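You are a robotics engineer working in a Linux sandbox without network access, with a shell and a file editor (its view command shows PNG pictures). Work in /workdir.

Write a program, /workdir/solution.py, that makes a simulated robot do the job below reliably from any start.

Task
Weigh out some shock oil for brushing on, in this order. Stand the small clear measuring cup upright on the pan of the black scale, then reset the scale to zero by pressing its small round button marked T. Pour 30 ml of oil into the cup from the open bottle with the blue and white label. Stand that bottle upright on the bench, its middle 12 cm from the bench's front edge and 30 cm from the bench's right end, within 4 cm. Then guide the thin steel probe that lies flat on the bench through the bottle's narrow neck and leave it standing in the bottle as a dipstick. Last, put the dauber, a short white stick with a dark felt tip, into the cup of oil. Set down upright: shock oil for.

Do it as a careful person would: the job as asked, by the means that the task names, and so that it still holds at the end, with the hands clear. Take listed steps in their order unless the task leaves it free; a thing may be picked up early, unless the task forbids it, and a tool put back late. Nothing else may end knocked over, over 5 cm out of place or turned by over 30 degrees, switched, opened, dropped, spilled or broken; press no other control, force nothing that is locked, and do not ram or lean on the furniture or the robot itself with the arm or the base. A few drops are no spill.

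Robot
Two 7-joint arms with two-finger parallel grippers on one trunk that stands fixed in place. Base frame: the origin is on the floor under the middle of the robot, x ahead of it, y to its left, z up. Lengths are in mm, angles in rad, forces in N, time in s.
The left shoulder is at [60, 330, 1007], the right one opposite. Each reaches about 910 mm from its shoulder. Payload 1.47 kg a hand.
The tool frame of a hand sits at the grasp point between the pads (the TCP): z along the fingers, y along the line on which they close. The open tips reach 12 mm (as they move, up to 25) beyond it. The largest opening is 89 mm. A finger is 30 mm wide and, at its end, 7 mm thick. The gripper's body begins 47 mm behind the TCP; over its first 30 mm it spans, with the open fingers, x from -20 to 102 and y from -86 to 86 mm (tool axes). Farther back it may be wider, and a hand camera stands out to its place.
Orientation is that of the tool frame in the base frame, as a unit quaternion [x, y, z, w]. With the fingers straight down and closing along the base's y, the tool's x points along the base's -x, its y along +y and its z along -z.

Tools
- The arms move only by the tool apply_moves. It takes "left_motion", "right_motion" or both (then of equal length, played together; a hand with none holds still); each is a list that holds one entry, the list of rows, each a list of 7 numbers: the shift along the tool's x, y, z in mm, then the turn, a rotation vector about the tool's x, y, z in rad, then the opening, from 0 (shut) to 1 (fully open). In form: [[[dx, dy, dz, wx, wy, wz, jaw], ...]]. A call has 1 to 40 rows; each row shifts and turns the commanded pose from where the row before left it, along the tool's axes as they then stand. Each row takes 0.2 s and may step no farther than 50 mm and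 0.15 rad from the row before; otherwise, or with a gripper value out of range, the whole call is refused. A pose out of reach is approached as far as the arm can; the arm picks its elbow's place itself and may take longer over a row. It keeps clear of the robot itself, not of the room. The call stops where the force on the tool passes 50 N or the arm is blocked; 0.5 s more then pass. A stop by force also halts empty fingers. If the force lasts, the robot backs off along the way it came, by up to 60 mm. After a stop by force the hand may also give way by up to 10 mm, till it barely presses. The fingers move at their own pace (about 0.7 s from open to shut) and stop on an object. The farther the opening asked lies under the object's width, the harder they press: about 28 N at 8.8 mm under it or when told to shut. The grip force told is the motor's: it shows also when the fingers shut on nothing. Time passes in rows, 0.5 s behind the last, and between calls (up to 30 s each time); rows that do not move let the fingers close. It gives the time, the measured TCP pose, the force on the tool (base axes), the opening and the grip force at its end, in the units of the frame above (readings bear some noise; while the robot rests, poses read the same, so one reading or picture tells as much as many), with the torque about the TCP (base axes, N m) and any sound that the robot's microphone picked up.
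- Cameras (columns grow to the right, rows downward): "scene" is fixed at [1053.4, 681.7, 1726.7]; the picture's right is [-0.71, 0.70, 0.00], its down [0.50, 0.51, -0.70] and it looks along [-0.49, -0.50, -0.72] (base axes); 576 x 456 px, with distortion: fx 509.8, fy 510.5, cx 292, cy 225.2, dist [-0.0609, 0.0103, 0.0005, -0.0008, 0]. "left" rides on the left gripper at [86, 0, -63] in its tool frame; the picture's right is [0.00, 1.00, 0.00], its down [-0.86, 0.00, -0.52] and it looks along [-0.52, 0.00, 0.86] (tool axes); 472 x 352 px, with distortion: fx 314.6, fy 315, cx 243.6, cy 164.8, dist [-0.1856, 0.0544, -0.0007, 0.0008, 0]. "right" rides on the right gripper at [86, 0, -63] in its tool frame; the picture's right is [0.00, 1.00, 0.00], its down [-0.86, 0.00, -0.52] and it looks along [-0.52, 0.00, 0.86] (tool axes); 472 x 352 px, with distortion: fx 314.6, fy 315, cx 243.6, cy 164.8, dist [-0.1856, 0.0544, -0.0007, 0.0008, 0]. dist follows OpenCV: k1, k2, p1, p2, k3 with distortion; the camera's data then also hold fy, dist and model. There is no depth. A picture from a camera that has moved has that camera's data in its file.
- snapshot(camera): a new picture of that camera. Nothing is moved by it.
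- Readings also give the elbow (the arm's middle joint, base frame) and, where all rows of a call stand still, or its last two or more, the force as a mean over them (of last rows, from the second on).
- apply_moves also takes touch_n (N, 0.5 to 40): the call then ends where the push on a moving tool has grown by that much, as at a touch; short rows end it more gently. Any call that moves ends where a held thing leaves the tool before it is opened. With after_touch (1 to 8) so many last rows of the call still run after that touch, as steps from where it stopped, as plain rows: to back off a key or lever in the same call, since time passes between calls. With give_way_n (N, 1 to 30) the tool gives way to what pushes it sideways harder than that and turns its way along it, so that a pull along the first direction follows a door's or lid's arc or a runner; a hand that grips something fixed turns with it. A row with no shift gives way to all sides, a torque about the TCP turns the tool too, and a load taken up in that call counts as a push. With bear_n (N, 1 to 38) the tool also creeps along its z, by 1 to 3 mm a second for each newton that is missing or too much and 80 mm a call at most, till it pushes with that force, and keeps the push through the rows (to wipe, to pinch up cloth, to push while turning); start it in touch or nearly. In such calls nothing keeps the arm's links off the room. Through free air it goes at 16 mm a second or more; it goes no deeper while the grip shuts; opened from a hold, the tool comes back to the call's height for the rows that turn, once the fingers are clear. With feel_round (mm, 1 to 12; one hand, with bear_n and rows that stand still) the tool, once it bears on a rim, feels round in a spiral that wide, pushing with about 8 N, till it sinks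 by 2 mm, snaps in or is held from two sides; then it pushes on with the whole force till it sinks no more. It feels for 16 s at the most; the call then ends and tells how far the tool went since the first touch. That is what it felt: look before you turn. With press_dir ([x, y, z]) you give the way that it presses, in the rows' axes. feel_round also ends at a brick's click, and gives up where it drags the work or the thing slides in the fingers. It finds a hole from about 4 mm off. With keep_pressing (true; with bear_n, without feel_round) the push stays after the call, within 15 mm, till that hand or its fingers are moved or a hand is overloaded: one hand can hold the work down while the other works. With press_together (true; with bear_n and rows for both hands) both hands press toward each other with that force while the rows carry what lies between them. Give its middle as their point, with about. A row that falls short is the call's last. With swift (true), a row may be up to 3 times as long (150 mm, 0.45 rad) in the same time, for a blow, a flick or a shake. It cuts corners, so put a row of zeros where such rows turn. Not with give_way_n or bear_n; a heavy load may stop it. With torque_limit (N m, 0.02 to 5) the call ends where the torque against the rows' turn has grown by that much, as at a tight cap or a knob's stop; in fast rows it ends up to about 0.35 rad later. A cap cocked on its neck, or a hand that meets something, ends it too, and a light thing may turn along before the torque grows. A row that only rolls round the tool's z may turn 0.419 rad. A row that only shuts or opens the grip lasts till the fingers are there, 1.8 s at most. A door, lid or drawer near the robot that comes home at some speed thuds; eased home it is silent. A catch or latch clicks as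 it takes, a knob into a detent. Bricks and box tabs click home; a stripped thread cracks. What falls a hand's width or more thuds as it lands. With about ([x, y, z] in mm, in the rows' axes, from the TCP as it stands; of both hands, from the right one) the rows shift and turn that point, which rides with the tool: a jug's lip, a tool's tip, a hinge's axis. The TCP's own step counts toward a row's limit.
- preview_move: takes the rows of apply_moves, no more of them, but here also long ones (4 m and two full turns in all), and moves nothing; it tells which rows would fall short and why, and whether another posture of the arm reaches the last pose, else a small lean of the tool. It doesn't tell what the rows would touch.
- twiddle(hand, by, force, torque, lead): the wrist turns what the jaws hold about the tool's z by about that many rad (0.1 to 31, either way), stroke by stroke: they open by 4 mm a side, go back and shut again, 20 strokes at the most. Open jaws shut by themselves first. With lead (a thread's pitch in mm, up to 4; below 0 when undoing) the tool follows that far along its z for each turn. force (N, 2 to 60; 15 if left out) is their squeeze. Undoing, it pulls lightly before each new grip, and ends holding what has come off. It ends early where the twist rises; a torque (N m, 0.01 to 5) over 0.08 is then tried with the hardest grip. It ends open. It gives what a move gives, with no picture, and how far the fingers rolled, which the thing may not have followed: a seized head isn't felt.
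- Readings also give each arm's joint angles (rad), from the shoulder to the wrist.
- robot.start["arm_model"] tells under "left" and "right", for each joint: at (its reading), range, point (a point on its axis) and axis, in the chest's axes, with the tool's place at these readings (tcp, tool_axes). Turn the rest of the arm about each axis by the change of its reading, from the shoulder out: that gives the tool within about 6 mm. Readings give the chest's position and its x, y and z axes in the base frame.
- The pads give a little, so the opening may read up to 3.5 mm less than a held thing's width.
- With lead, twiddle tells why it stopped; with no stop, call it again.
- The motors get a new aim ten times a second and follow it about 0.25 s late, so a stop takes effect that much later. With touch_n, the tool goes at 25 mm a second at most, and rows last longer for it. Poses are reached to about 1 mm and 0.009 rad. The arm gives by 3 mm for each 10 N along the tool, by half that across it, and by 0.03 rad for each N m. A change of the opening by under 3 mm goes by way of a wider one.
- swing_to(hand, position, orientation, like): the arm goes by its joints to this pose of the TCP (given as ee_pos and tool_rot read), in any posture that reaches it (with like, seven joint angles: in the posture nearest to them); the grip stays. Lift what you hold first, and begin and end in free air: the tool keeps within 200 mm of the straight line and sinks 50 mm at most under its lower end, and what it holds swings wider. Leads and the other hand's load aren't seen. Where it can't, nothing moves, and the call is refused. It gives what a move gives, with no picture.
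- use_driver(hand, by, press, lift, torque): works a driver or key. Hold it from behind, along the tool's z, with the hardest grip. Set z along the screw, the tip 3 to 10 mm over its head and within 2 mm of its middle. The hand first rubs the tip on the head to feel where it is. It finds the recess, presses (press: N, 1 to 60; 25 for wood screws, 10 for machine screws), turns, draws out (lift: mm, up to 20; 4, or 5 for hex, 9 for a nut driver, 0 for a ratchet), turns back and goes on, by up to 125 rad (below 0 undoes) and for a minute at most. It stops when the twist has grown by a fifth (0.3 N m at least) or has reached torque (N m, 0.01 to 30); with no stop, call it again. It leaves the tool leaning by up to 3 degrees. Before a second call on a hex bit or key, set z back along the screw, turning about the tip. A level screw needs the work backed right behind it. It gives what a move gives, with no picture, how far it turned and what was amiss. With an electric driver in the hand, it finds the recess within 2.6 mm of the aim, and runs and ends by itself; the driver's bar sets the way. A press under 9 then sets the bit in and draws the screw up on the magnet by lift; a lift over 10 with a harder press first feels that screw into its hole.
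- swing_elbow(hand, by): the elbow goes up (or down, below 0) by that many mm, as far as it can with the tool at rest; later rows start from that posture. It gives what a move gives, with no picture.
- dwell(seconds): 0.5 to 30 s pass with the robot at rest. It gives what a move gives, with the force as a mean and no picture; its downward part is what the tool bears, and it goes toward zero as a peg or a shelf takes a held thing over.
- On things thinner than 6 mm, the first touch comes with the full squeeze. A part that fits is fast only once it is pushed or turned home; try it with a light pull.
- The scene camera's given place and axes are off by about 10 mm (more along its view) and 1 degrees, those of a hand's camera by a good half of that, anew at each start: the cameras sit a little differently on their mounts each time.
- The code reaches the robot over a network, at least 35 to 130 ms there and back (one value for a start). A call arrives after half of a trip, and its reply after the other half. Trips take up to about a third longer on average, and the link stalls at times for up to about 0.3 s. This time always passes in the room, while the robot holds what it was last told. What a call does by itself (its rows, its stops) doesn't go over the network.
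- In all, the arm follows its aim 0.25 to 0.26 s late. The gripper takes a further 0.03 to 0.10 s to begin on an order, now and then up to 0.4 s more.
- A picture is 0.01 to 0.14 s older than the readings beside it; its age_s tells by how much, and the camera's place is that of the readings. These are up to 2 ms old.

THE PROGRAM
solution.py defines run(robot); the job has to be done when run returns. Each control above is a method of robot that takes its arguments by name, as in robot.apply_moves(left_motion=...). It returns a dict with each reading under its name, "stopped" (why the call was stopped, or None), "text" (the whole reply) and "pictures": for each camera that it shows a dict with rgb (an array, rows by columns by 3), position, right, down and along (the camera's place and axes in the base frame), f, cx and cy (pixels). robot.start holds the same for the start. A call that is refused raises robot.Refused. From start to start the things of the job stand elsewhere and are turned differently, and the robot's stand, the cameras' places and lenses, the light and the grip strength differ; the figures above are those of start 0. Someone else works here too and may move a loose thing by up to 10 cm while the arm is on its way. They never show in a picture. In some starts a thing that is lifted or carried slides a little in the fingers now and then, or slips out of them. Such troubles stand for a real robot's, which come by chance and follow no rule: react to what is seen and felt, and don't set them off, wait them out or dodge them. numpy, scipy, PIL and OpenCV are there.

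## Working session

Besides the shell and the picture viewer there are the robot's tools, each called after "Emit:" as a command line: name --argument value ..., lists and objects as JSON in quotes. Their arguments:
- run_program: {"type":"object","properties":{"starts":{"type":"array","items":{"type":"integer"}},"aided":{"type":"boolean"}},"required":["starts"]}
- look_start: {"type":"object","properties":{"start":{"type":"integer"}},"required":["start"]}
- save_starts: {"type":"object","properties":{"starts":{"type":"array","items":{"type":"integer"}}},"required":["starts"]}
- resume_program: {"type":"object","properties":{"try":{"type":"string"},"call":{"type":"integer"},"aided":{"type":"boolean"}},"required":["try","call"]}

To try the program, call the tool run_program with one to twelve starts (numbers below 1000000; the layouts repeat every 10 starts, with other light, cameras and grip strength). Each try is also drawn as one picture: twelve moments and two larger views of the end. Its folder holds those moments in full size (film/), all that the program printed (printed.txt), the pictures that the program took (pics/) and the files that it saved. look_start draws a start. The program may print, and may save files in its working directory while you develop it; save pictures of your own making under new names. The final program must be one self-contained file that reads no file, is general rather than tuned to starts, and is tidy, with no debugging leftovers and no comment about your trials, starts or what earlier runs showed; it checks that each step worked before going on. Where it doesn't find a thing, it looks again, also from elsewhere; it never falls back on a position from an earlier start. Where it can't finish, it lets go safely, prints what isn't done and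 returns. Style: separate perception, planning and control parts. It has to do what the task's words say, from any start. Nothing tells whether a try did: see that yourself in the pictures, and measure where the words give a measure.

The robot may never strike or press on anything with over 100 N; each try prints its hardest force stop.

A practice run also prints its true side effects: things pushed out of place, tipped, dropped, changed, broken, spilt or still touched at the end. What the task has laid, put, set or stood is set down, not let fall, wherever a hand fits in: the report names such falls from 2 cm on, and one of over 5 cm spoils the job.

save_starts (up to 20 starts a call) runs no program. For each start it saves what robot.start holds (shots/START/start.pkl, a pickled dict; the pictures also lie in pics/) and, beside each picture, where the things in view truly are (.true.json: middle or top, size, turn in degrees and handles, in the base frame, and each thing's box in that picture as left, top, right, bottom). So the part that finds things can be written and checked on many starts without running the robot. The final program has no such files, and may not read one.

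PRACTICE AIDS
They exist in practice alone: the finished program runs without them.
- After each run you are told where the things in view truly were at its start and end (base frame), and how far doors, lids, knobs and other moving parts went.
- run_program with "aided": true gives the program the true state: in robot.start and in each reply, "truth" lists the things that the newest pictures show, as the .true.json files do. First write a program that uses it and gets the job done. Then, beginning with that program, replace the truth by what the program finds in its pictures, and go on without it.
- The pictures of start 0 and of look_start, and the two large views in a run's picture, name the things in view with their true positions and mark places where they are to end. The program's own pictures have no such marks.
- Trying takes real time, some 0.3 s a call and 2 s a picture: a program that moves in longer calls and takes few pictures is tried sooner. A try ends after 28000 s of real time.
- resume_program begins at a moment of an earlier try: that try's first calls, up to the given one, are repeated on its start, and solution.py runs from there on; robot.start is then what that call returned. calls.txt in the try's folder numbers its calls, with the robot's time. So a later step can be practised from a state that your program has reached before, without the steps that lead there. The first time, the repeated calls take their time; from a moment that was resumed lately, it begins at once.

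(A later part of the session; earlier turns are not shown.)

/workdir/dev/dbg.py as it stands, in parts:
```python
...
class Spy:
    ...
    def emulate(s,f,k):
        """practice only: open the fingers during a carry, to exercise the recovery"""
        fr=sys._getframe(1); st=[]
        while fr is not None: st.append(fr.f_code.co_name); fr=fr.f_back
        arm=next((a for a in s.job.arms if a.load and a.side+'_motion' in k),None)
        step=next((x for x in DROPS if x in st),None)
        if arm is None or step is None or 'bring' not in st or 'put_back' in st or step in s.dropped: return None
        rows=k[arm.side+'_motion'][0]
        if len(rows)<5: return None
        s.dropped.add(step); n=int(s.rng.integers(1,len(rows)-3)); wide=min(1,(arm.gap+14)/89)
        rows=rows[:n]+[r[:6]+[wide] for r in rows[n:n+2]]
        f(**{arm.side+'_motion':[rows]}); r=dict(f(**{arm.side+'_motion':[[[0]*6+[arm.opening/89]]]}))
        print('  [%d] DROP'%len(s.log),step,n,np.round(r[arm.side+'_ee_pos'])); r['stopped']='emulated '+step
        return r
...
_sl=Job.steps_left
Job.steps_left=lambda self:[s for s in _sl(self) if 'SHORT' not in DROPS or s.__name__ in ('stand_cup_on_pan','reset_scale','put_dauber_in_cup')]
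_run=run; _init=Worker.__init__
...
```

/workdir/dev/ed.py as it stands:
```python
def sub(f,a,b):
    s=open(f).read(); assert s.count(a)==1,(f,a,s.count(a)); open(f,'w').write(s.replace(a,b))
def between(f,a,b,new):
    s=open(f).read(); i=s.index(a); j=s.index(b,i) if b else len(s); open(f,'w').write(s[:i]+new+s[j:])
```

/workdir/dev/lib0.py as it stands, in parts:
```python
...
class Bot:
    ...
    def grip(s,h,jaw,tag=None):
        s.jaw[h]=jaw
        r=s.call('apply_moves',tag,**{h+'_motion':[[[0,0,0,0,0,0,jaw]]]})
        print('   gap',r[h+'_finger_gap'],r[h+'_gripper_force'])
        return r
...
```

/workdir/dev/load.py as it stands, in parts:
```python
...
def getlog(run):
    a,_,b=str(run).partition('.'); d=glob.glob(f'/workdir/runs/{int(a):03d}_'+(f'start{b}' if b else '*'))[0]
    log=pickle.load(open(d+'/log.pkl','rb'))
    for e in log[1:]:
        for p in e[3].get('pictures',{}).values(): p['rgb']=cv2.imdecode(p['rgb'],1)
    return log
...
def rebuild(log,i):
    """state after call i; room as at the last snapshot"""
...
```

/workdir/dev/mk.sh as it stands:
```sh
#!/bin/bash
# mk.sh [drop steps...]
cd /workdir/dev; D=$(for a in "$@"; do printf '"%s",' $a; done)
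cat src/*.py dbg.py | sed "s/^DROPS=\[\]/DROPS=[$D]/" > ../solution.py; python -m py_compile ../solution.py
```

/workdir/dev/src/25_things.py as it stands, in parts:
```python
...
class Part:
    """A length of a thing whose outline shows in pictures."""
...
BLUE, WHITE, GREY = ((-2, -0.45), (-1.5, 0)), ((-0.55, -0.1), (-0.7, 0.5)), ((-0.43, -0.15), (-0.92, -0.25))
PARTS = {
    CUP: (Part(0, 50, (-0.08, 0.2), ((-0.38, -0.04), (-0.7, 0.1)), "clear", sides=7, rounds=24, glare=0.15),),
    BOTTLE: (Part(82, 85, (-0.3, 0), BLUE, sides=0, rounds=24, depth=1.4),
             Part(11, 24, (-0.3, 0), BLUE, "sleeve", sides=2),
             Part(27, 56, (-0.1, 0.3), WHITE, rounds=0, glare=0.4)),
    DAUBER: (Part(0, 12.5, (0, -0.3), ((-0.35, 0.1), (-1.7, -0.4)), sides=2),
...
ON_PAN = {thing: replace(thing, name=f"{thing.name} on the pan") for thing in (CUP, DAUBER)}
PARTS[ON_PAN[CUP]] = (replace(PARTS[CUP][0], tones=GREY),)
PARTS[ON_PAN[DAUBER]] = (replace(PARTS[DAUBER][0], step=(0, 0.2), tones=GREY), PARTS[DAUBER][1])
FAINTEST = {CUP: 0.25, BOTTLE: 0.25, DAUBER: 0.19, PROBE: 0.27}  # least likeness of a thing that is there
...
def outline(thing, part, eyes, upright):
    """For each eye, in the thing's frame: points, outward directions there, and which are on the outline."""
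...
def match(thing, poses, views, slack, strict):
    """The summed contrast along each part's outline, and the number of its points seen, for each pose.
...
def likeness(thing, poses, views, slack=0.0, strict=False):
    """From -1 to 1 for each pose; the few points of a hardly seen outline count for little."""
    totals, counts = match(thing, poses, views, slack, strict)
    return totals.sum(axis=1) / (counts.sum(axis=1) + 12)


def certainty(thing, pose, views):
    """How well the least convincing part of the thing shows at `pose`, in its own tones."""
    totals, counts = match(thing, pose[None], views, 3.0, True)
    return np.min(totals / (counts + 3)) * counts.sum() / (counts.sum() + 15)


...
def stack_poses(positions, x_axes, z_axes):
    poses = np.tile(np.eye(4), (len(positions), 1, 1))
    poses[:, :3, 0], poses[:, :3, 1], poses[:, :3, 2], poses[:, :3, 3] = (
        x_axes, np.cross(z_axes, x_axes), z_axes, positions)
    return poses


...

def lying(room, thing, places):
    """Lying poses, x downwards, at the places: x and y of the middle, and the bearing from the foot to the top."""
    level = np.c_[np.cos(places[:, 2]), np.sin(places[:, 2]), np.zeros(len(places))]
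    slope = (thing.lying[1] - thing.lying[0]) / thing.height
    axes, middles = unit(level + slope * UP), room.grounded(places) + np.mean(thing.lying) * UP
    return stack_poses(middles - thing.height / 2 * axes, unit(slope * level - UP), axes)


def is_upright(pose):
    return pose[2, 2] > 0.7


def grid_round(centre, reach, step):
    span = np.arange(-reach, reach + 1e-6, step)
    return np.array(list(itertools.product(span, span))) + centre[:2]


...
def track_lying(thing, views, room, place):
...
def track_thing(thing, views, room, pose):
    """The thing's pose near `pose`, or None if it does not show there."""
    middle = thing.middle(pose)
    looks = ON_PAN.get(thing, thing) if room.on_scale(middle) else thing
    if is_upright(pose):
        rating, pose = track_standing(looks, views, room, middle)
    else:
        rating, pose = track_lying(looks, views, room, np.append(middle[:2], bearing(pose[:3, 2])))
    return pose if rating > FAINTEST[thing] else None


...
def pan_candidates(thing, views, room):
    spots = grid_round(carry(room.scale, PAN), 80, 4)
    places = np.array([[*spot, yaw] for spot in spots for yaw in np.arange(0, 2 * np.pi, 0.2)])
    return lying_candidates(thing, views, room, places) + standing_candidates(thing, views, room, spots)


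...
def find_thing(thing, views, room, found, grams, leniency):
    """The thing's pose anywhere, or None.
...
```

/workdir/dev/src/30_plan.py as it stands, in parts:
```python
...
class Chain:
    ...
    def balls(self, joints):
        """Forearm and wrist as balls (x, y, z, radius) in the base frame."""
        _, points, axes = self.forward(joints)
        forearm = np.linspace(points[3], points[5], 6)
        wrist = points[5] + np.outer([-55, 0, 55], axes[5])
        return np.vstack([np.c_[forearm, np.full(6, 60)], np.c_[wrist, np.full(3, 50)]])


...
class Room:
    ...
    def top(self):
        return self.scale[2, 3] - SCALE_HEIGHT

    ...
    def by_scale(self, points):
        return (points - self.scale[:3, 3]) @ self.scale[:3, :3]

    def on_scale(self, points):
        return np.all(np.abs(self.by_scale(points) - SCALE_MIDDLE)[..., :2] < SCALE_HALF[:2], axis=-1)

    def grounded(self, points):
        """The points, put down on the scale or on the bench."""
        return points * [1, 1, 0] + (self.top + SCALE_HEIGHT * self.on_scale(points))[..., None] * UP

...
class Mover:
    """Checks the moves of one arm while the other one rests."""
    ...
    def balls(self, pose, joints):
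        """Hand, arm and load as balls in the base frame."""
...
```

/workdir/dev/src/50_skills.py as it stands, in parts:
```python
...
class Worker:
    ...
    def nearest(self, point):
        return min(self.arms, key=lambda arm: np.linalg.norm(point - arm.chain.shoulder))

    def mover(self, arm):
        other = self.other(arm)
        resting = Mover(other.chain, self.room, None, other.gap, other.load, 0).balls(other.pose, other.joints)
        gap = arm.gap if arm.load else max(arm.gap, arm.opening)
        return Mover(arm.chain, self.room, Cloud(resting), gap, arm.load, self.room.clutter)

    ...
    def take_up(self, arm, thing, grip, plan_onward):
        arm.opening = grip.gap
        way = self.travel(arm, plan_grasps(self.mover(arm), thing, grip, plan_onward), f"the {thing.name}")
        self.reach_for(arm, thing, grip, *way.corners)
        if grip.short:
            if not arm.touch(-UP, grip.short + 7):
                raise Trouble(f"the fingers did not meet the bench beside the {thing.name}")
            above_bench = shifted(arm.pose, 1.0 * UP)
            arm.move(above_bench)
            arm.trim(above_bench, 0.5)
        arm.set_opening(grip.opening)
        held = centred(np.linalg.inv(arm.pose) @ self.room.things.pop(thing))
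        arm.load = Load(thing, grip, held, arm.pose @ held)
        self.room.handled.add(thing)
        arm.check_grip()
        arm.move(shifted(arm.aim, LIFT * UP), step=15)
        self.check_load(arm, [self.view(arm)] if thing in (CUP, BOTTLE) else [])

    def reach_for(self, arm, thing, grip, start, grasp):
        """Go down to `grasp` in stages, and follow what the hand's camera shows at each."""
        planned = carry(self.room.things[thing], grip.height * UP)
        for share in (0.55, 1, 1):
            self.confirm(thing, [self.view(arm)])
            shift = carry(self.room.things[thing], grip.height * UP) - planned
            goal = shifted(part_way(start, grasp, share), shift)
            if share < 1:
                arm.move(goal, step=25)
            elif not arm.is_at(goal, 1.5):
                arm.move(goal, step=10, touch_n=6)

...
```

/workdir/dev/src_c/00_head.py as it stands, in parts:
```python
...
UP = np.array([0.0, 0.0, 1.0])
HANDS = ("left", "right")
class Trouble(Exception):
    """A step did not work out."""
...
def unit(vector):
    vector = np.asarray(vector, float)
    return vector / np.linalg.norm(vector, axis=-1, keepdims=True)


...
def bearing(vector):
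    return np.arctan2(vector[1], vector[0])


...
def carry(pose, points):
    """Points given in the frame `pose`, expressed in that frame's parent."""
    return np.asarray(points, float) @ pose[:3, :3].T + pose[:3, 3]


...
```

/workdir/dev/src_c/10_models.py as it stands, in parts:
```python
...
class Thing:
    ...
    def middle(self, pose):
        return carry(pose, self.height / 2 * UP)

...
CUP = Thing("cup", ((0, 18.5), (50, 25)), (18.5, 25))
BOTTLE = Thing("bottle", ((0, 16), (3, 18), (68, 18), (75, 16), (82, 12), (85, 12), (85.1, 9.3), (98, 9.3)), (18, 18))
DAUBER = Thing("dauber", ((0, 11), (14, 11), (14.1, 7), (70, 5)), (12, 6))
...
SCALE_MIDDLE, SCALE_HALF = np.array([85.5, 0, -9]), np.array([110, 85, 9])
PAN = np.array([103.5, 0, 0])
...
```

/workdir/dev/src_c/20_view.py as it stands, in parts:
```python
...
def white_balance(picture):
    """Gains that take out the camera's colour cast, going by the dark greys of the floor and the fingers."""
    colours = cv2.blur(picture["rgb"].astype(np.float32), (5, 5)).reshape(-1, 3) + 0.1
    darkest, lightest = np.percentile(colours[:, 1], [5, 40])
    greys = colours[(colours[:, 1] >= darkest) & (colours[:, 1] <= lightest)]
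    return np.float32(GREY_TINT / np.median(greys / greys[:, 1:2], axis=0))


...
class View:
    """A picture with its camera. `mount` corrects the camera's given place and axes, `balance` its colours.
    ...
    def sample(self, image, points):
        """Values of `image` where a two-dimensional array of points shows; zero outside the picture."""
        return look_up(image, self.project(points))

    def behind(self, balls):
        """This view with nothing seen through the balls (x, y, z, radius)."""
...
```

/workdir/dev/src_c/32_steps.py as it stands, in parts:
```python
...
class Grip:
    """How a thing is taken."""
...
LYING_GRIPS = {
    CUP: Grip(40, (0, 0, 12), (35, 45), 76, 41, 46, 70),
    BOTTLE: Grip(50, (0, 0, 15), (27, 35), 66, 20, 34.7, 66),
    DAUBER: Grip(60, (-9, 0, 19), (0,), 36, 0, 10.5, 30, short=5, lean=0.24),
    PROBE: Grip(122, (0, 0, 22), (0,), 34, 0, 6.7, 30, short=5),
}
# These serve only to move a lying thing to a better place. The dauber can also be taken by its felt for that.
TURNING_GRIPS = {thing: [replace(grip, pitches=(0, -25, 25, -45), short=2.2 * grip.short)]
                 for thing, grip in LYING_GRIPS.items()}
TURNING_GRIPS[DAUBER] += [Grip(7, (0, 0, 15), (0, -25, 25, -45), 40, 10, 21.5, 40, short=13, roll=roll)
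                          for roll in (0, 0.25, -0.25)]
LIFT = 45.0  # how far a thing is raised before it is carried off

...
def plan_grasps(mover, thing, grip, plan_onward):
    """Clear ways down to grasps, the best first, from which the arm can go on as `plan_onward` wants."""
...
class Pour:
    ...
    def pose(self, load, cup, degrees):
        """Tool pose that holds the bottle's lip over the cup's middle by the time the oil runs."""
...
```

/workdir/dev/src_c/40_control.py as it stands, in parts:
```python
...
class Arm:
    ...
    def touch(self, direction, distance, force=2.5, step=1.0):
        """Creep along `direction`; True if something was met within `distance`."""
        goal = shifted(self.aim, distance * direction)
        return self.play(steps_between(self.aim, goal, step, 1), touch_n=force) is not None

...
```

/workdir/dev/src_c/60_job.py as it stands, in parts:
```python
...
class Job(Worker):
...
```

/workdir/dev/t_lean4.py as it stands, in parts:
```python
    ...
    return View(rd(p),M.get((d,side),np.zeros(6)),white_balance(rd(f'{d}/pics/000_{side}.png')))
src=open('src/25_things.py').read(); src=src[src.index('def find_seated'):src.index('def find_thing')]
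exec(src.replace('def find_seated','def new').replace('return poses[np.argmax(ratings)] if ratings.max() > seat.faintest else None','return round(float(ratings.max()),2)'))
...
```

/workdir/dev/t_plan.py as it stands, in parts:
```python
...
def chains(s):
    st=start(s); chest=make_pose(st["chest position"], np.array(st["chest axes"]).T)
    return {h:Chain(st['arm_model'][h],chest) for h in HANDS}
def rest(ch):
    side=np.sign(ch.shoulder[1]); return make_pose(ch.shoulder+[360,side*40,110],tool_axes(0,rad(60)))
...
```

```bash
cd /workdir/dev; export OMP_NUM_THREADS=1 OPENBLAS_NUM_THREADS=1; python - <<'E'
from ed import *
f='src/25_things.py'
between(f,'def lying(room, thing, places):','\n\ndef is_upright','''def lying(room, thing, places):
    """Lying poses, x downwards, at the places: x and y of the middle, and the bearing from the foot to the top.

    The thing rests, on the bench or on the scale, on one spot of its heavy third at the foot and on one of the rest.
    """
    level = np.c_[np.cos(places[:, 2]), np.sin(places[:, 2]), np.zeros(len(places))]
    along = np.linspace(-0.5, 0.5, 8) * thing.height
    lowest = room.grounded(places[:, None] + along[:, None] * level[:, None])[..., 2] + np.linspace(*thing.lying, 8)
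    first, second = np.transpose(list(itertools.product(range(3), range(3, 8))))
    slopes = (lowest[:, second] - lowest[:, first]) / (along[second] - along[first])
    heights = lowest[:, first] - slopes * along[first]
    slope = np.take_along_axis(slopes, heights.argmax(axis=1, keepdims=True), axis=1)
    axes, middles = unit(level + slope * UP), np.c_[places[:, :2], heights.max(axis=1)]
    return stack_poses(middles - thing.height / 2 * axes, unit(slope * level - UP), axes)
''')
sub(f,"if room.on_scale(middle) else thing","if room.on_scale(pose[:3, 3]) else thing")
sub(f,"spots = grid_round(carry(room.scale, PAN), 80, 4)","spots = grid_round(carry(room.scale, SCALE_MIDDLE), 120, 5)")
sub('src/30_plan.py','''        return np.all(np.abs(self.by_scale(points) - SCALE_MIDDLE)[..., :2] < SCALE_HALF[:2], axis=-1)
''','''        """True for the points that lie over the scale's top, a little within its rounded outline."""
        beyond_core = np.abs(self.by_scale(points) - SCALE_MIDDLE) - (SCALE_HALF - 22)
        return np.linalg.norm(np.maximum(beyond_core[..., :2], 0), axis=-1) < 19
''')
f='src/50_skills.py'
sub(f,'''        if grip.short:
            if not arm.touch(-UP, grip.short + 7):
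                raise Trouble(f"the fingers did not meet the bench beside the {thing.name}")
''','''        if grip.short and arm.touch(-UP, grip.short + 7):
''')
sub(f,'''        for share in (0.55, 1, 1):
''','''        end_on = thing is CUP and not is_upright(self.room.things[thing])  # then it hardly shows between the fingers
        for share in (0.55, 1) if end_on else (0.55, 1, 1):
''')
E
cat > t_br.py <<'E'
from load import *
import sys
def survey_views(log,lo,hi):
    bal={s:white_balance(log[0][3]['pictures'][s]) for s in HANDS}; chains={a.side:a.chain for a in Job(type('R',(),{'start':log[0][3]})).arms}; vs=[]
    for i in range(lo,hi+1):
        n,st,k,r,info=log[i]
        if n=='snapshot':
            c=k['camera']; balls=np.vstack([Mover(chains[s],None,None,info['gap'][s],None,0).balls(info['pose'][s],info['joints'][s]) for s in HANDS])
            vs.append(View(r['pictures'][c],info['mount'][c],bal[c]).behind(balls))
    return vs
def how(w):
    R=w.room; arm=w.nearest(R.things[DAUBER][:3,3])
    plan=functools.partial(plan_set_downs,foot=R.things[CUP][:3,3]+2*UP,hover=70,into=(CUP,))
    for c,g,pl in [('D',LYING_GRIPS[DAUBER],plan)]+[(c,g,plan_lay_downs) for c,g in zip('tfrr',TURNING_GRIPS[DAUBER])]:
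        x=next(plan_grasps(w.mover(arm),DAUBER,g,pl),None); print(' ',c,x and (x.corners[-1][:3,2],round(x.clearance,1),round(x.slack,2)))
if __name__=='__main__':
  for a in sys.argv[1:]:
    run,lo,hi,g=a.split(':'); log=getlog(run); vs=survey_views(log,int(lo),int(hi)); w=rebuild(log,int(hi)); R=w.room; R.handled={DAUBER}; R.things.pop(DAUBER,None)
    t=time.time(); p=find_thing(DAUBER,vs,R,{k:R.things[k] for k in (BOTTLE,CUP)},float(g),1.0)
    print(a,len(vs),round(time.time()-t),[(t['centre'],t['tilt']) for e in log[int(lo):int(hi)] for t in e[3].get('truth',[]) if t['name']=='felt dauber'][-1:])
    if p is None: print('MISS'); continue
    print(' ',DAUBER.middle(p),np.degrees(np.arccos(p[2,2])),[(round(certainty(T,p,vs),2),likeness(T,p[None],vs)) for T in (DAUBER,ON_PAN[DAUBER])])
    R.things[DAUBER]=p; how(w)
E
python t_br.py 35.78:321:344:6 30.71:259:285:0
```

```text
35.78:321:344:6 5 9 [([668.0, 151.0, 879.0], 115)]
MISS
30.71:259:285:0 6 4 [([690.0, 208.0, 869.0], 96)]
  [690.14 208.44 869.1 ] 94.89909245378773 [(np.float64(0.46), array([0.55])), (np.float64(-0.32), array([0.06]))]
  D (array([-0.04, -0.07, -1.  ]), np.float64(4.6), np.float64(0.58))
  t (array([ 0.17,  0.3 , -0.94]), np.float64(10.9), 1.0)
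  f (array([-0.04, -0.07, -1.  ]), np.float64(14.3), 1.0)
  r (array([-0.05,  0.41, -0.91]), np.float64(4.7), np.float64(0.75))
  r (array([ 0.17, -0.19, -0.97]), np.float64(7.9), 1.0)
```

```bash
cd /workdir/dev; export OMP_NUM_THREADS=1 OPENBLAS_NUM_THREADS=1; cat > t_br2.py <<'E'
from t_br import *
log=getlog('35.78'); vs=survey_views(log,321,344); w=rebuild(log,344); R=w.room
for T,c in ((DAUBER,bench_candidates),(ON_PAN[DAUBER],pan_candidates)):
    for p in c(T,vs,R):
        if np.linalg.norm(DAUBER.middle(p)-[668,151,879])<30:
            t,n=match(T,p[None],vs,3.0,True); print(T.name,DAUBER.middle(p),np.degrees(np.arccos(p[2,2])),np.degrees(bearing(p[:3,2])),t/(n+3),n,likeness(T,p[None],vs))
r,p=max((track_lying(DAUBER,vs,R,np.array([668,151,rad(b)])) for b in range(0,360,20)),key=rating_of); print(r,DAUBER.middle(p),np.degrees(np.arccos(p[2,2])),np.degrees(bearing(p[:3,2])))
for T in (DAUBER,ON_PAN[DAUBER]):
    t,n=match(T,p[None],vs,3.0,True); print(t/(n+3),likeness(T,p[None],vs))
for v in vs:
    q=carry(p,[[[0,0,6],[-8,0,6],[0,8,6],[0,-8,6],[0,0,-10]]]); print(v.sample(v.tones,q)[0,:,:2].ravel())
E
python t_br2.py
```

```text
dauber [666.77 151.35 879.65] 111.09233950582748 123.79980930505289 [[0.02 0.7 ]] [[60. 72.]] [0.32]
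dauber on the pan [669.15 151.05 879.65] 111.09233950582748 128.50624833648465 [[0.08 0.69]] [[58. 72.]] [0.36]
dauber on the pan [660.65 167.3  869.15] 94.89909245378773 -27.070595472196647 [[-0.09  0.44]] [[50. 72.]] [0.21]
0.3127543776035309 [666.5  151.38 879.65] 111.09233950582748 122.45553340770351
[[0.07 0.69]] [0.32]
[[-0.06  0.69]] [0.21]
[0. 0. 0. 0. 0. 0. 0. 0. 0. 0.]
[-0.32 -0.39 -0.33 -0.36 -0.39 -1.17 -0.31 -0.35 -0.48 -1.14]
[0. 0. 0. 0. 0. 0. 0. 0. 0. 0.]
[-0.28 -0.75 -0.29 -0.47 -0.23 -1.26 -0.25 -1.19 -0.15 -0.66]
[-0.32 -0.63 -0.33 -0.42 -0.26 -1.4  -0.33 -0.42 -0.48 -1.08]
```

```bash
cd /workdir/dev; export OMP_NUM_THREADS=1 OPENBLAS_NUM_THREADS=1; python - <<'E'
from ed import *
sub('src/25_things.py',"PARTS[ON_PAN[DAUBER]] = (replace(PARTS[DAUBER][0], step=(0, 0.2), tones=GREY), PARTS[DAUBER][1])","PARTS[ON_PAN[DAUBER]] = (Part(0, 12.5, (-0.1, 0.2), ((-0.45, -0.1), (-1.3, -0.25)), sides=2), PARTS[DAUBER][1])")
E
python t_br2.py | head -4;  python t_br.py 35.78:321:344:6
```

```text
dauber [666.77 151.35 879.65] 111.09233950582748 123.79980930505289 [[0.02 0.7 ]] [[60. 72.]] [0.32]
dauber on the pan [668.4  151.18 879.65] 111.09233950582748 127.27848163263288 [[0.38 0.69]] [[58. 72.]] [0.46]
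0.3127543776035309 [666.5  151.38 879.65] 111.09233950582748 122.45553340770351
[[0.07 0.69]] [0.32]
35.78:321:344:6 5 9 [([668.0, 151.0, 879.0], 115)]
  [668.4  151.18 879.65] 111.09233950582748 [(np.float64(-0.08), array([0.27])), (np.float64(0.34), array([0.46]))]
  D None
  t (array([ 0.22, -0.29, -0.93]), np.float64(8.0), 1.0)
  f (array([ 0.22, -0.29, -0.93]), np.float64(10.9), 1.0)
  r (array([ 0.01, -0.43, -0.9 ]), np.float64(11.9), 1.0)
  r (array([ 0.13,  0.2 , -0.97]), np.float64(8.9), 1.0)
```

```bash
cd /workdir/dev; python - <<'E'
from ed import *
sub('src/32_steps.py','''TURNING_GRIPS[DAUBER] += [Grip(7, (0, 0, 15), (0, -25, 25, -45), 40, 10, 21.5, 40, short=13, roll=roll)
                          for roll in (0, 0.25, -0.25)]
''','''TURNING_GRIPS[DAUBER] = [Grip(7, (0, 0, 15), (0, -25, 25, -45), 40, 10, 21.5, 40, short=13, roll=roll)
                         for roll in (0, 0.25, -0.25)] + TURNING_GRIPS[DAUBER]
''')
sub('src/32_steps.py','The dauber can also be taken by its felt for that.','The dauber is best taken by its felt for that.')
sub('dbg.py','s.rng.integers(1,len(rows)-3)','s.rng.integers(max(1,len(rows)//5),max(3,len(rows)*3//5))')
E
./mk.sh put_dauber_in_cup SHORT; sed -i "s/if 'SHORT' not in DROPS or/if 'SHORT' not in DROPS or 'truth' not in SPY.start or/" dbg.py; ./mk.sh put_dauber_in_cup SHORT
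```

```text
(no output)
```

Emit:
run_program --starts '[80,81,82,83,84,85,86,89]' --aided true

```text
start 80: the program ran to its end; ended at 365 s after 200 calls; force stops 0; side effects: none; picture: runs/036_start80/film.png
truly, at the start (base frame, mm): measuring cup middle [692.0, 233.0, 885.0], turned 98.0 degrees; kitchen scale pan top [638.0, 0.0, 878.0], turned -90.0 degrees; kitchen scale tare button middle [534.0, -55.0, 879.0], slid to -0.0 (shut 0.0, open 2.0); shock oil bottle middle [581.0, 236.0, 909.0], turned -122.0 degrees; bench front top [605.0, 100.0, 860.0], turned -90.0 degrees; steel probe middle [575.0, -320.0, 863.0], turned -90.0 degrees; shock oil top [581.0, 236.0, 864.0], turned -122.0 degrees; felt dauber middle [492.0, 402.0, 895.0], turned -155.0 degrees; kitchen scale middle [620.0, 0.0, 869.0], turned -90.0 degrees
truly, at the end (base frame, mm): measuring cup middle [639.0, 1.0, 903.0], turned 93.0 degrees; kitchen scale pan top [638.0, 0.0, 878.0], turned -90.0 degrees; kitchen scale tare button middle [534.0, -55.0, 879.0], slid to -0.0 (shut 0.0, open 2.0); shock oil bottle middle [581.0, 236.0, 909.0], turned -122.0 degrees; bench front top [605.0, 100.0, 860.0], turned -90.0 degrees; steel probe middle [575.0, -320.0, 863.0], turned -90.0 degrees; shock oil top [581.0, 236.0, 864.0], turned -122.0 degrees; felt dauber middle [639.0, 3.0, 917.0], turned -16.0 degrees; pinion gear middle [747.0, 389.0, 865.0], turned -40.0 degrees; pinion gear middle [763.0, 428.0, 865.0], turned -90.0 degrees; oil bottle cap middle [770.0, 330.0, 867.0], turned -90.0 degrees; steering wheel of the transmitter middle [811.0, -218.0, 1016.0], turned to -0.0 degrees (shut 0.0, open 35.0); sponge middle [770.0, -253.0, 876.0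]; pinion gear middle [786.0, 378.0, 865.0], turned 10.0 degrees
truly, parts that move: kitchen scale tare button slides from 0 (shut) to 2 (open) mm: -0 at the start, -0 to 1.5 on the way, -0 at the end; steering wheel of the transmitter turns from 0 (shut) to 35 (open) degrees: -0 at the start, -0 to -0 on the way, -0 at the end; transmitter switch slides from 0 (shut) to 8 (open) mm: 0 at the start, 0 to 0 on the way, 0 at the end; battery hatch turns from 0 (shut) to 150 (open) degrees: -0 at the start, -0 to -0 on the way, -0 at the end; throttle trigger slides from 0 (shut) to 12 (open) mm: -0 at the start, -0 to -0 on the way, -0 at the end
  [67] miss dauber
  [129] DROP put_dauber_in_cup 10 [ 574.  171. 1055.]
  [129] put_dauber_in_cup/bring/travel/move: Mishap: the left arm stopped: emulated put_dauber_in_cup.
  [156] err search dauber [-0.9  0.3  3. ] -7
  [160] err confirm dauber [-1.7 -0.   3. ] -7
  [162] err confirm dauber [-0.9 -0.4  3. ] -7
  [164] err confirm dauber [-5.4  0.3  3. ] -7
  [168] err load dauber [-5.5  1.   2.2] -8
  [169] slide dauber 6
  [170] refused swing_to it found no way there; nothing moved
  [178] err load dauber [-2.5  0.3  2.7] -6
  [179] slide dauber 6
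Done, with 0 g of oil in the cup.
t 365 calls 199

start 81: the program ran to its end; ended at 283 s after 166 calls; force stops 0; side effects: none; picture: runs/036_start81/film.png
truly, at the start (base frame, mm): measuring cup middle [724.0, 264.0, 885.0], turned 153.0 degrees; kitchen scale pan top [688.0, 50.0, 878.0], turned -90.0 degrees; kitchen scale tare button middle [584.0, -5.0, 879.0], slid to -0.0 (shut 0.0, open 2.0); shock oil bottle middle [646.0, 298.0, 909.0], turned 146.0 degrees; bench front top [655.0, 150.0, 860.0], turned -90.0 degrees; steel probe middle [625.0, -270.0, 863.0], turned -90.0 degrees; shock oil top [646.0, 298.0, 864.0], turned 146.0 degrees; felt dauber middle [603.0, 405.0, 895.0], turned 143.0 degrees
truly, at the end (base frame, mm): measuring cup middle [688.0, 49.0, 903.0], turned 120.0 degrees; kitchen scale pan top [688.0, 50.0, 878.0], turned -90.0 degrees; kitchen scale tare button middle [584.0, -5.0, 879.0], slid to -0.0 (shut 0.0, open 2.0); shock oil bottle middle [646.0, 298.0, 909.0], turned 146.0 degrees; bench front top [655.0, 150.0, 860.0], turned -90.0 degrees; steel probe middle [625.0, -270.0, 863.0], turned -90.0 degrees; shock oil top [646.0, 298.0, 864.0], turned 146.0 degrees; felt dauber middle [688.0, 50.0, 917.0], turned -101.0 degrees
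truly, parts that move: kitchen scale tare button slides from 0 (shut) to 2 (open) mm: -0 at the start, -0 to 1.5 on the way, -0 at the end; steering wheel of the transmitter turns from 0 (shut) to 35 (open) degrees: -0 at the start, -0 to -0 on the way, -0 at the end; transmitter switch slides from 0 (shut) to 8 (open) mm: 0 at the start, 0 to 0 on the way, 0 at the end; battery hatch turns from 0 (shut) to 150 (open) degrees: -0 at the start, -0 to -0 on the way, -0 at the end
  [108] DROP put_dauber_in_cup 8 [ 647.  224. 1062.]
  [108] put_dauber_in_cup/bring/travel/move: Mishap: the left arm stopped: emulated put_dauber_in_cup.
Done, with 0 g of oil in the cup.
t 283 calls 166

start 82: the program ran to its end; ended at 304 s after 171 calls; force stops 0; side effects: none; picture: runs/036_start82/film.png
truly, at the start (base frame, mm): measuring cup middle [662.0, 175.0, 885.0], turned 145.0 degrees; kitchen scale pan top [688.0, 0.0, 878.0], turned -90.0 degrees; kitchen scale tare button middle [584.0, -55.0, 879.0], slid to -0.0 (shut 0.0, open 2.0); shock oil bottle middle [783.0, 186.0, 909.0], turned 147.0 degrees; bench front top [655.0, 100.0, 860.0], turned -90.0 degrees; steel probe middle [626.0, -320.0, 863.0], turned -90.0 degrees; shock oil top [783.0, 186.0, 864.0], turned 147.0 degrees; felt dauber middle [724.0, 343.0, 895.0], turned -67.0 degrees; kitchen scale middle [670.0, 0.0, 869.0], turned -90.0 degrees
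truly, at the end (base frame, mm): measuring cup middle [689.0, -1.0, 903.0], turned 132.0 degrees; kitchen scale pan top [688.0, 0.0, 878.0], turned -90.0 degrees; kitchen scale tare button middle [584.0, -55.0, 879.0], slid to -0.0 (shut 0.0, open 2.0); shock oil bottle middle [783.0, 186.0, 909.0], turned 147.0 degrees; bench front top [655.0, 100.0, 860.0], turned -90.0 degrees; steel probe middle [626.0, -320.0, 863.0], turned -90.0 degrees; shock oil top [783.0, 186.0, 864.0], turned 147.0 degrees; felt dauber middle [689.0, -1.0, 917.0], turned -72.0 degrees
truly, parts that move: kitchen scale tare button slides from 0 (shut) to 2 (open) mm: -0 at the start, -0 to 1.4 on the way, -0 at the end; steering wheel of the transmitter turns from 0 (shut) to 35 (open) degrees: -0 at the start, -0 to -0 on the way, -0 at the end; transmitter switch slides from 0 (shut) to 8 (open) mm: 0 at the start, 0 to 0 on the way, 0 at the end; battery hatch turns from 0 (shut) to 150 (open) degrees: -0 at the start, -0 to -0 on the way, -0 at the end; throttle trigger slides from 0 (shut) to 12 (open) mm: -0 at the start, -0 to -0 on the way, -0 at the end
  [109] DROP put_dauber_in_cup 6 [ 709.  188. 1034.]
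  [109] put_dauber_in_cup/bring/travel/move: Mishap: the left arm stopped: emulated put_dauber_in_cup.
  [142] err confirm dauber [2.5 6.6 0.2] -1
  [147] err load dauber [2.3 6.  0.4] 0
  [154] slide dauber 5
  [167] refused swing_to it found no way there; nothing moved
Done, with 0 g of oil in the cup.
t 304 calls 170

start 83: the program ran to its end; ended at 366 s after 205 calls; force stops 0; side effects: none; picture: runs/036_start83/film.png
truly, at the start (base frame, mm): measuring cup middle [730.0, 225.0, 885.0], turned -107.0 degrees; kitchen scale pan top [638.0, 0.0, 878.0], turned -90.0 degrees; kitchen scale tare button middle [534.0, -55.0, 879.0], slid to -0.0 (shut 0.0, open 2.0); shock oil bottle middle [632.0, 245.0, 909.0], turned 54.0 degrees; bench front top [605.0, 100.0, 860.0], turned -90.0 degrees; steel probe middle [576.0, -320.0, 863.0], turned -90.0 degrees; shock oil top [632.0, 245.0, 864.0], turned 54.0 degrees; felt dauber middle [536.0, 281.0, 895.0], turned -118.0 degrees; kitchen scale middle [620.0, 0.0, 869.0], turned -90.0 degrees
truly, at the end (base frame, mm): measuring cup middle [638.0, 0.0, 903.0], turned -88.0 degrees; kitchen scale pan top [638.0, 0.0, 878.0], turned -90.0 degrees; kitchen scale tare button middle [534.0, -55.0, 879.0], slid to -0.0 (shut 0.0, open 2.0); shock oil bottle middle [632.0, 245.0, 909.0], turned 54.0 degrees; bench front top [605.0, 100.0, 860.0], turned -90.0 degrees; steel probe middle [576.0, -320.0, 863.0], turned -90.0 degrees; shock oil top [632.0, 245.0, 864.0], turned 54.0 degrees; felt dauber middle [638.0, 2.0, 917.0], turned 70.0 degrees; oil bottle cap middle [770.0, 330.0, 867.0], turned -90.0 degrees; steering wheel of the transmitter middle [811.0, -218.0, 1016.0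], turned to -0.0 degrees (shut 0.0, open 35.0); sponge middle [770.0, -253.0, 876.0]; pinion gear middle [786.0, 378.0, 865.0], turned 10.0 degrees
truly, parts that move: kitchen scale tare button slides from 0 (shut) to 2 (open) mm: -0 at the start, -0 to 1.4 on the way, -0 at the end; steering wheel of the transmitter turns from 0 (shut) to 35 (open) degrees: -0 at the start, -0 to -0 on the way, -0 at the end; transmitter switch slides from 0 (shut) to 8 (open) mm: 0 at the start, 0 to 0 on the way, 0 at the end; battery hatch turns from 0 (shut) to 150 (open) degrees: -0 at the start, -0 to -0 on the way, -0 at the end; throttle trigger slides from 0 (shut) to 12 (open) mm: -0 at the start, -0 to -0 on the way, -0 at the end
  [70] JUMP measuring cup [-46. -85.   0.] stand_cup_on_pan/pick/take_up/ hand 123
  [71] stand_cup_on_pan/pick/take_up/reach_for/view: Mishap: the cup is not where it was.
  [137] DROP put_dauber_in_cup 3 [ 553.  226. 1028.]
  [137] put_dauber_in_cup/bring/travel/move: Mishap: the left arm stopped: emulated put_dauber_in_cup.
Done, with 0 g of oil in the cup.
t 366 calls 205

start 84: the program ran to its end; ended at 313 s after 177 calls; force stops 0; side effects: none; picture: runs/036_start84/film.png
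truly, at the start (base frame, mm): measuring cup middle [603.0, 223.0, 885.0], turned 36.0 degrees; kitchen scale pan top [688.0, 50.0, 878.0], turned -90.0 degrees; kitchen scale tare button middle [584.0, -5.0, 879.0], slid to -0.0 (shut 0.0, open 2.0); shock oil bottle middle [677.0, 269.0, 909.0], turned 146.0 degrees; bench front top [655.0, 150.0, 860.0], turned -90.0 degrees; steel probe middle [625.0, -270.0, 863.0], turned -90.0 degrees; shock oil top [677.0, 269.0, 864.0], turned 146.0 degrees; felt dauber middle [568.0, 552.0, 895.0], turned -104.0 degrees; kitchen scale middle [670.0, 50.0, 869.0], turned -90.0 degrees; steering wheel of the transmitter middle [861.0, -168.0, 1016.0], turned to -0.0 degrees (shut 0.0, open 35.0)
truly, at the end (base frame, mm): measuring cup middle [688.0, 48.0, 903.0], turned 24.0 degrees; kitchen scale pan top [688.0, 50.0, 878.0], turned -90.0 degrees; kitchen scale tare button middle [584.0, -5.0, 879.0], slid to -0.0 (shut 0.0, open 2.0); shock oil bottle middle [677.0, 269.0, 909.0], turned 146.0 degrees; bench front top [655.0, 150.0, 860.0], turned -90.0 degrees; steel probe middle [625.0, -270.0, 863.0], turned -90.0 degrees; shock oil top [677.0, 269.0, 864.0], turned 146.0 degrees; felt dauber middle [689.0, 50.0, 917.0], turned 44.0 degrees
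truly, parts that move: kitchen scale tare button slides from 0 (shut) to 2 (open) mm: -0 at the start, -0 to 1.4 on the way, -0 at the end; steering wheel of the transmitter turns from 0 (shut) to 35 (open) degrees: -0 at the start, -0 to -0 on the way, -0 at the end; transmitter switch slides from 0 (shut) to 8 (open) mm: 0 at the start, 0 to 0 on the way, 0 at the end; battery hatch turns from 0 (shut) to 150 (open) degrees: -0 at the start, -0 to -0 on the way, -0 at the end; throttle trigger slides from 0 (shut) to 12 (open) mm: -0 at the start, -0 to -0 on the way, -0 at the end
  [111] DROP put_dauber_in_cup 6 [ 595.  433. 1062.]
  [111] put_dauber_in_cup/bring/travel/move: Mishap: the left arm stopped: emulated put_dauber_in_cup.
Done, with 0 g of oil in the cup.
t 313 calls 177

start 85: the program ran to its end; ended at 322 s after 176 calls; force stops 0; side effects: none; picture: runs/036_start85/film.png
truly, at the start (base frame, mm): measuring cup middle [683.0, 247.0, 885.0], turned -110.0 degrees; kitchen scale pan top [688.0, 50.0, 878.0], turned -90.0 degrees; kitchen scale tare button middle [584.0, -5.0, 879.0], slid to -0.0 (shut 0.0, open 2.0); shock oil bottle middle [783.0, 237.0, 909.0], turned 174.0 degrees; bench front top [655.0, 150.0, 860.0], turned -90.0 degrees; steel probe middle [625.0, -270.0, 863.0], turned -90.0 degrees; shock oil top [783.0, 237.0, 864.0], turned 174.0 degrees; felt dauber middle [690.0, 442.0, 895.0], turned 14.0 degrees; kitchen scale middle [670.0, 50.0, 869.0], turned -90.0 degrees
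truly, at the end (base frame, mm): measuring cup middle [688.0, 49.0, 903.0], turned -127.0 degrees; kitchen scale pan top [688.0, 50.0, 878.0], turned -90.0 degrees; kitchen scale tare button middle [584.0, -5.0, 879.0], slid to -0.0 (shut 0.0, open 2.0); shock oil bottle middle [783.0, 237.0, 909.0], turned 174.0 degrees; bench front top [655.0, 150.0, 860.0], turned -90.0 degrees; steel probe middle [625.0, -270.0, 863.0], turned -90.0 degrees; shock oil top [783.0, 237.0, 864.0], turned 174.0 degrees; felt dauber middle [689.0, 51.0, 917.0], turned -161.0 degrees
truly, parts that move: kitchen scale tare button slides from 0 (shut) to 2 (open) mm: -0 at the start, -0 to 1.4 on the way, -0 at the end; steering wheel of the transmitter turns from 0 (shut) to 35 (open) degrees: -0 at the start, -0 to -0 on the way, -0 at the end; transmitter switch slides from 0 (shut) to 8 (open) mm: 0 at the start, 0 to 0 on the way, 0 at the end; battery hatch turns from 0 (shut) to 150 (open) degrees: -0 at the start, -0 to -0 on the way, -0 at the end; throttle trigger slides from 0 (shut) to 12 (open) mm: -0 at the start, -0 to -0 on the way, -0 at the end
  [105] DROP put_dauber_in_cup 4 [ 688.  354. 1029.]
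  [105] put_dauber_in_cup/bring/travel/move: Mishap: the left arm stopped: emulated put_dauber_in_cup.
  [148] refused swing_to it found no way there; nothing moved
Done, with 0 g of oil in the cup.
t 322 calls 175

start 86: the program ran to its end; ended at 355 s after 192 calls; force stops 0; side effects: none; picture: runs/036_start86/film.png
truly, at the start (base frame, mm): measuring cup middle [690.0, 164.0, 885.0], turned 130.0 degrees; kitchen scale pan top [738.0, 0.0, 878.0], turned -90.0 degrees; kitchen scale tare button middle [634.0, -55.0, 879.0], slid to -0.0 (shut 0.0, open 2.0); shock oil bottle middle [810.0, 238.0, 909.0], turned -121.0 degrees; bench front top [705.0, 100.0, 860.0], turned -90.0 degrees; steel probe middle [675.0, -320.0, 863.0], turned -90.0 degrees; shock oil top [810.0, 238.0, 864.0], turned -121.0 degrees; felt dauber middle [693.0, 438.0, 895.0], turned -104.0 degrees
truly, at the end (base frame, mm): measuring cup middle [737.0, 1.0, 903.0], turned 119.0 degrees; kitchen scale pan top [738.0, 0.0, 878.0], turned -90.0 degrees; kitchen scale tare button middle [634.0, -55.0, 879.0], slid to -0.0 (shut 0.0, open 2.0); shock oil bottle middle [810.0, 238.0, 909.0], turned -121.0 degrees; bench front top [705.0, 100.0, 860.0], turned -90.0 degrees; steel probe middle [675.0, -320.0, 863.0], turned -90.0 degrees; shock oil top [810.0, 238.0, 864.0], turned -121.0 degrees; felt dauber middle [737.0, 2.0, 917.0], turned -71.0 degrees
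truly, parts that move: kitchen scale tare button slides from 0 (shut) to 2 (open) mm: -0 at the start, -0 to 1.4 on the way, -0 at the end; steering wheel of the transmitter turns from 0 (shut) to 35 (open) degrees: -0 at the start, -0 to -0 on the way, -0 at the end; transmitter switch slides from 0 (shut) to 8 (open) mm: 0 at the start, 0 to 0 on the way, 0 at the end; battery hatch turns from 0 (shut) to 150 (open) degrees: -0 at the start, -0 to -0 on the way, -0 at the end; throttle trigger slides from 0 (shut) to 12 (open) mm: -0 at the start, -0 to -0 on the way, -0 at the end
  [98] DROP put_dauber_in_cup 10 [ 720.  157. 1034.]
  [98] put_dauber_in_cup/bring/travel/move: Mishap: the left arm stopped: emulated put_dauber_in_cup.
  [139] refused swing_to it found no way there; nothing moved
  [161] refused swing_to it found no way there; nothing moved
Done, with 0 g of oil in the cup.
t 355 calls 190

start 89: the program ran to its end; ended at 361 s after 191 calls; force stops 0; side effects: none; picture: runs/036_start89/film.png
truly, at the start (base frame, mm): measuring cup middle [747.0, 197.0, 885.0], turned -124.0 degrees; kitchen scale pan top [688.0, 50.0, 878.0], turned -90.0 degrees; kitchen scale tare button middle [584.0, -5.0, 879.0], slid to -0.0 (shut 0.0, open 2.0); shock oil bottle middle [676.0, 268.0, 909.0], turned 74.0 degrees; bench front top [655.0, 150.0, 860.0], turned -90.0 degrees; steel probe middle [626.0, -270.0, 863.0], turned -90.0 degrees; shock oil top [676.0, 268.0, 864.0], turned 74.0 degrees; felt dauber middle [561.0, 164.0, 895.0], turned 117.0 degrees
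truly, at the end (base frame, mm): measuring cup middle [687.0, 49.0, 903.0], turned -137.0 degrees; kitchen scale pan top [688.0, 50.0, 878.0], turned -90.0 degrees; kitchen scale tare button middle [584.0, -5.0, 879.0], slid to -0.0 (shut 0.0, open 2.0); shock oil bottle middle [676.0, 268.0, 909.0], turned 74.0 degrees; bench front top [655.0, 150.0, 860.0], turned -90.0 degrees; steel probe middle [626.0, -270.0, 863.0], turned -90.0 degrees; shock oil top [676.0, 268.0, 864.0], turned 74.0 degrees; felt dauber middle [689.0, 49.0, 917.0], turned 65.0 degrees
truly, parts that move: kitchen scale tare button slides from 0 (shut) to 2 (open) mm: -0 at the start, -0 to 1.4 on the way, -0 at the end; steering wheel of the transmitter turns from 0 (shut) to 35 (open) degrees: -0 at the start, -0 to -0 on the way, -0 at the end; transmitter switch slides from 0 (shut) to 8 (open) mm: 0 at the start, 0 to 0 on the way, 0 at the end; battery hatch turns from 0 (shut) to 150 (open) degrees: -0 at the start, -0 to -0 on the way, -0 at the end; throttle trigger slides from 0 (shut) to 12 (open) mm: -0 at the start, -0 to -0 on the way, -0 at the end
  [61] miss dauber
  [125] DROP put_dauber_in_cup 4 [ 622.  106. 1027.]
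  [125] put_dauber_in_cup/bring/travel/move: Mishap: the left arm stopped: emulated put_dauber_in_cup.
  [150] err search probe [-7.9  0.2  0.4] 1
Done, with 0 g of oil in the cup.
t 361 calls 191
```

```bash
cd /workdir/dev; ls src; cat src/*.py > ../solution.py; awk 'length>120' ../solution.py; python -m py_compile ../solution.py && echo ok; wc -l ../solution.py; grep -n -i "truth\|debug\|open(\|imwrite\|pickle" ../solution.py; grep -n -B6 -A16 "class Seat" ../solution.py
```

```text
00_head.py
10_models.py
20_view.py
22_scale.py
23_digits.py
24_bench.py
25_things.py
30_plan.py
32_steps.py
40_control.py
50_skills.py
60_job.py
ok
2033 ../solution.py
575-FAINTEST = {CUP: 0.25, BOTTLE: 0.25, DAUBER: 0.19, PROBE: 0.27}  # least likeness of a thing that is there
576-# A certainty and a likeness; other things do not reach both.
577-DOUBTFUL = {CUP: (0.33, 0.22), BOTTLE: (0.21, 0.3), DAUBER: (0.27, 0.34), PROBE: (0.27, 0.31)}
578-
579-
580-@dataclass(frozen=True)
581:class Seat:
582-    """How a thin thing stands in its holder."""
583-    holder: Thing
584-    height: float    # at which the holder confines it
585-    play: float      # that it has there
586-    lean: float      # its greatest slope
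587-    shown: Part      # the length of it that stands out
588-    faintest: float  # least streak that this length makes
589-
590-
591-SEATS = {PROBE: Seat(BOTTLE, 96, 4.5, 0.25, Part(104, 146, (-0.12, -0.2), ((-0.4, 0.12), (-1.1, -0.22))), 0.22),
592-         DAUBER: Seat(CUP, 0, 7.5, 0.6, Part(36, 67, (-0.1, 0.3), ((-0.55, -0.1), (-0.4, 0.7))), 0.38)}
593-
594-
595-def outline(thing, part, eyes, upright):
596-    """For each eye, in the thing's frame: points, outward directions there, and which are on the outline."""
597-    eyes = eyes[:, None]
```

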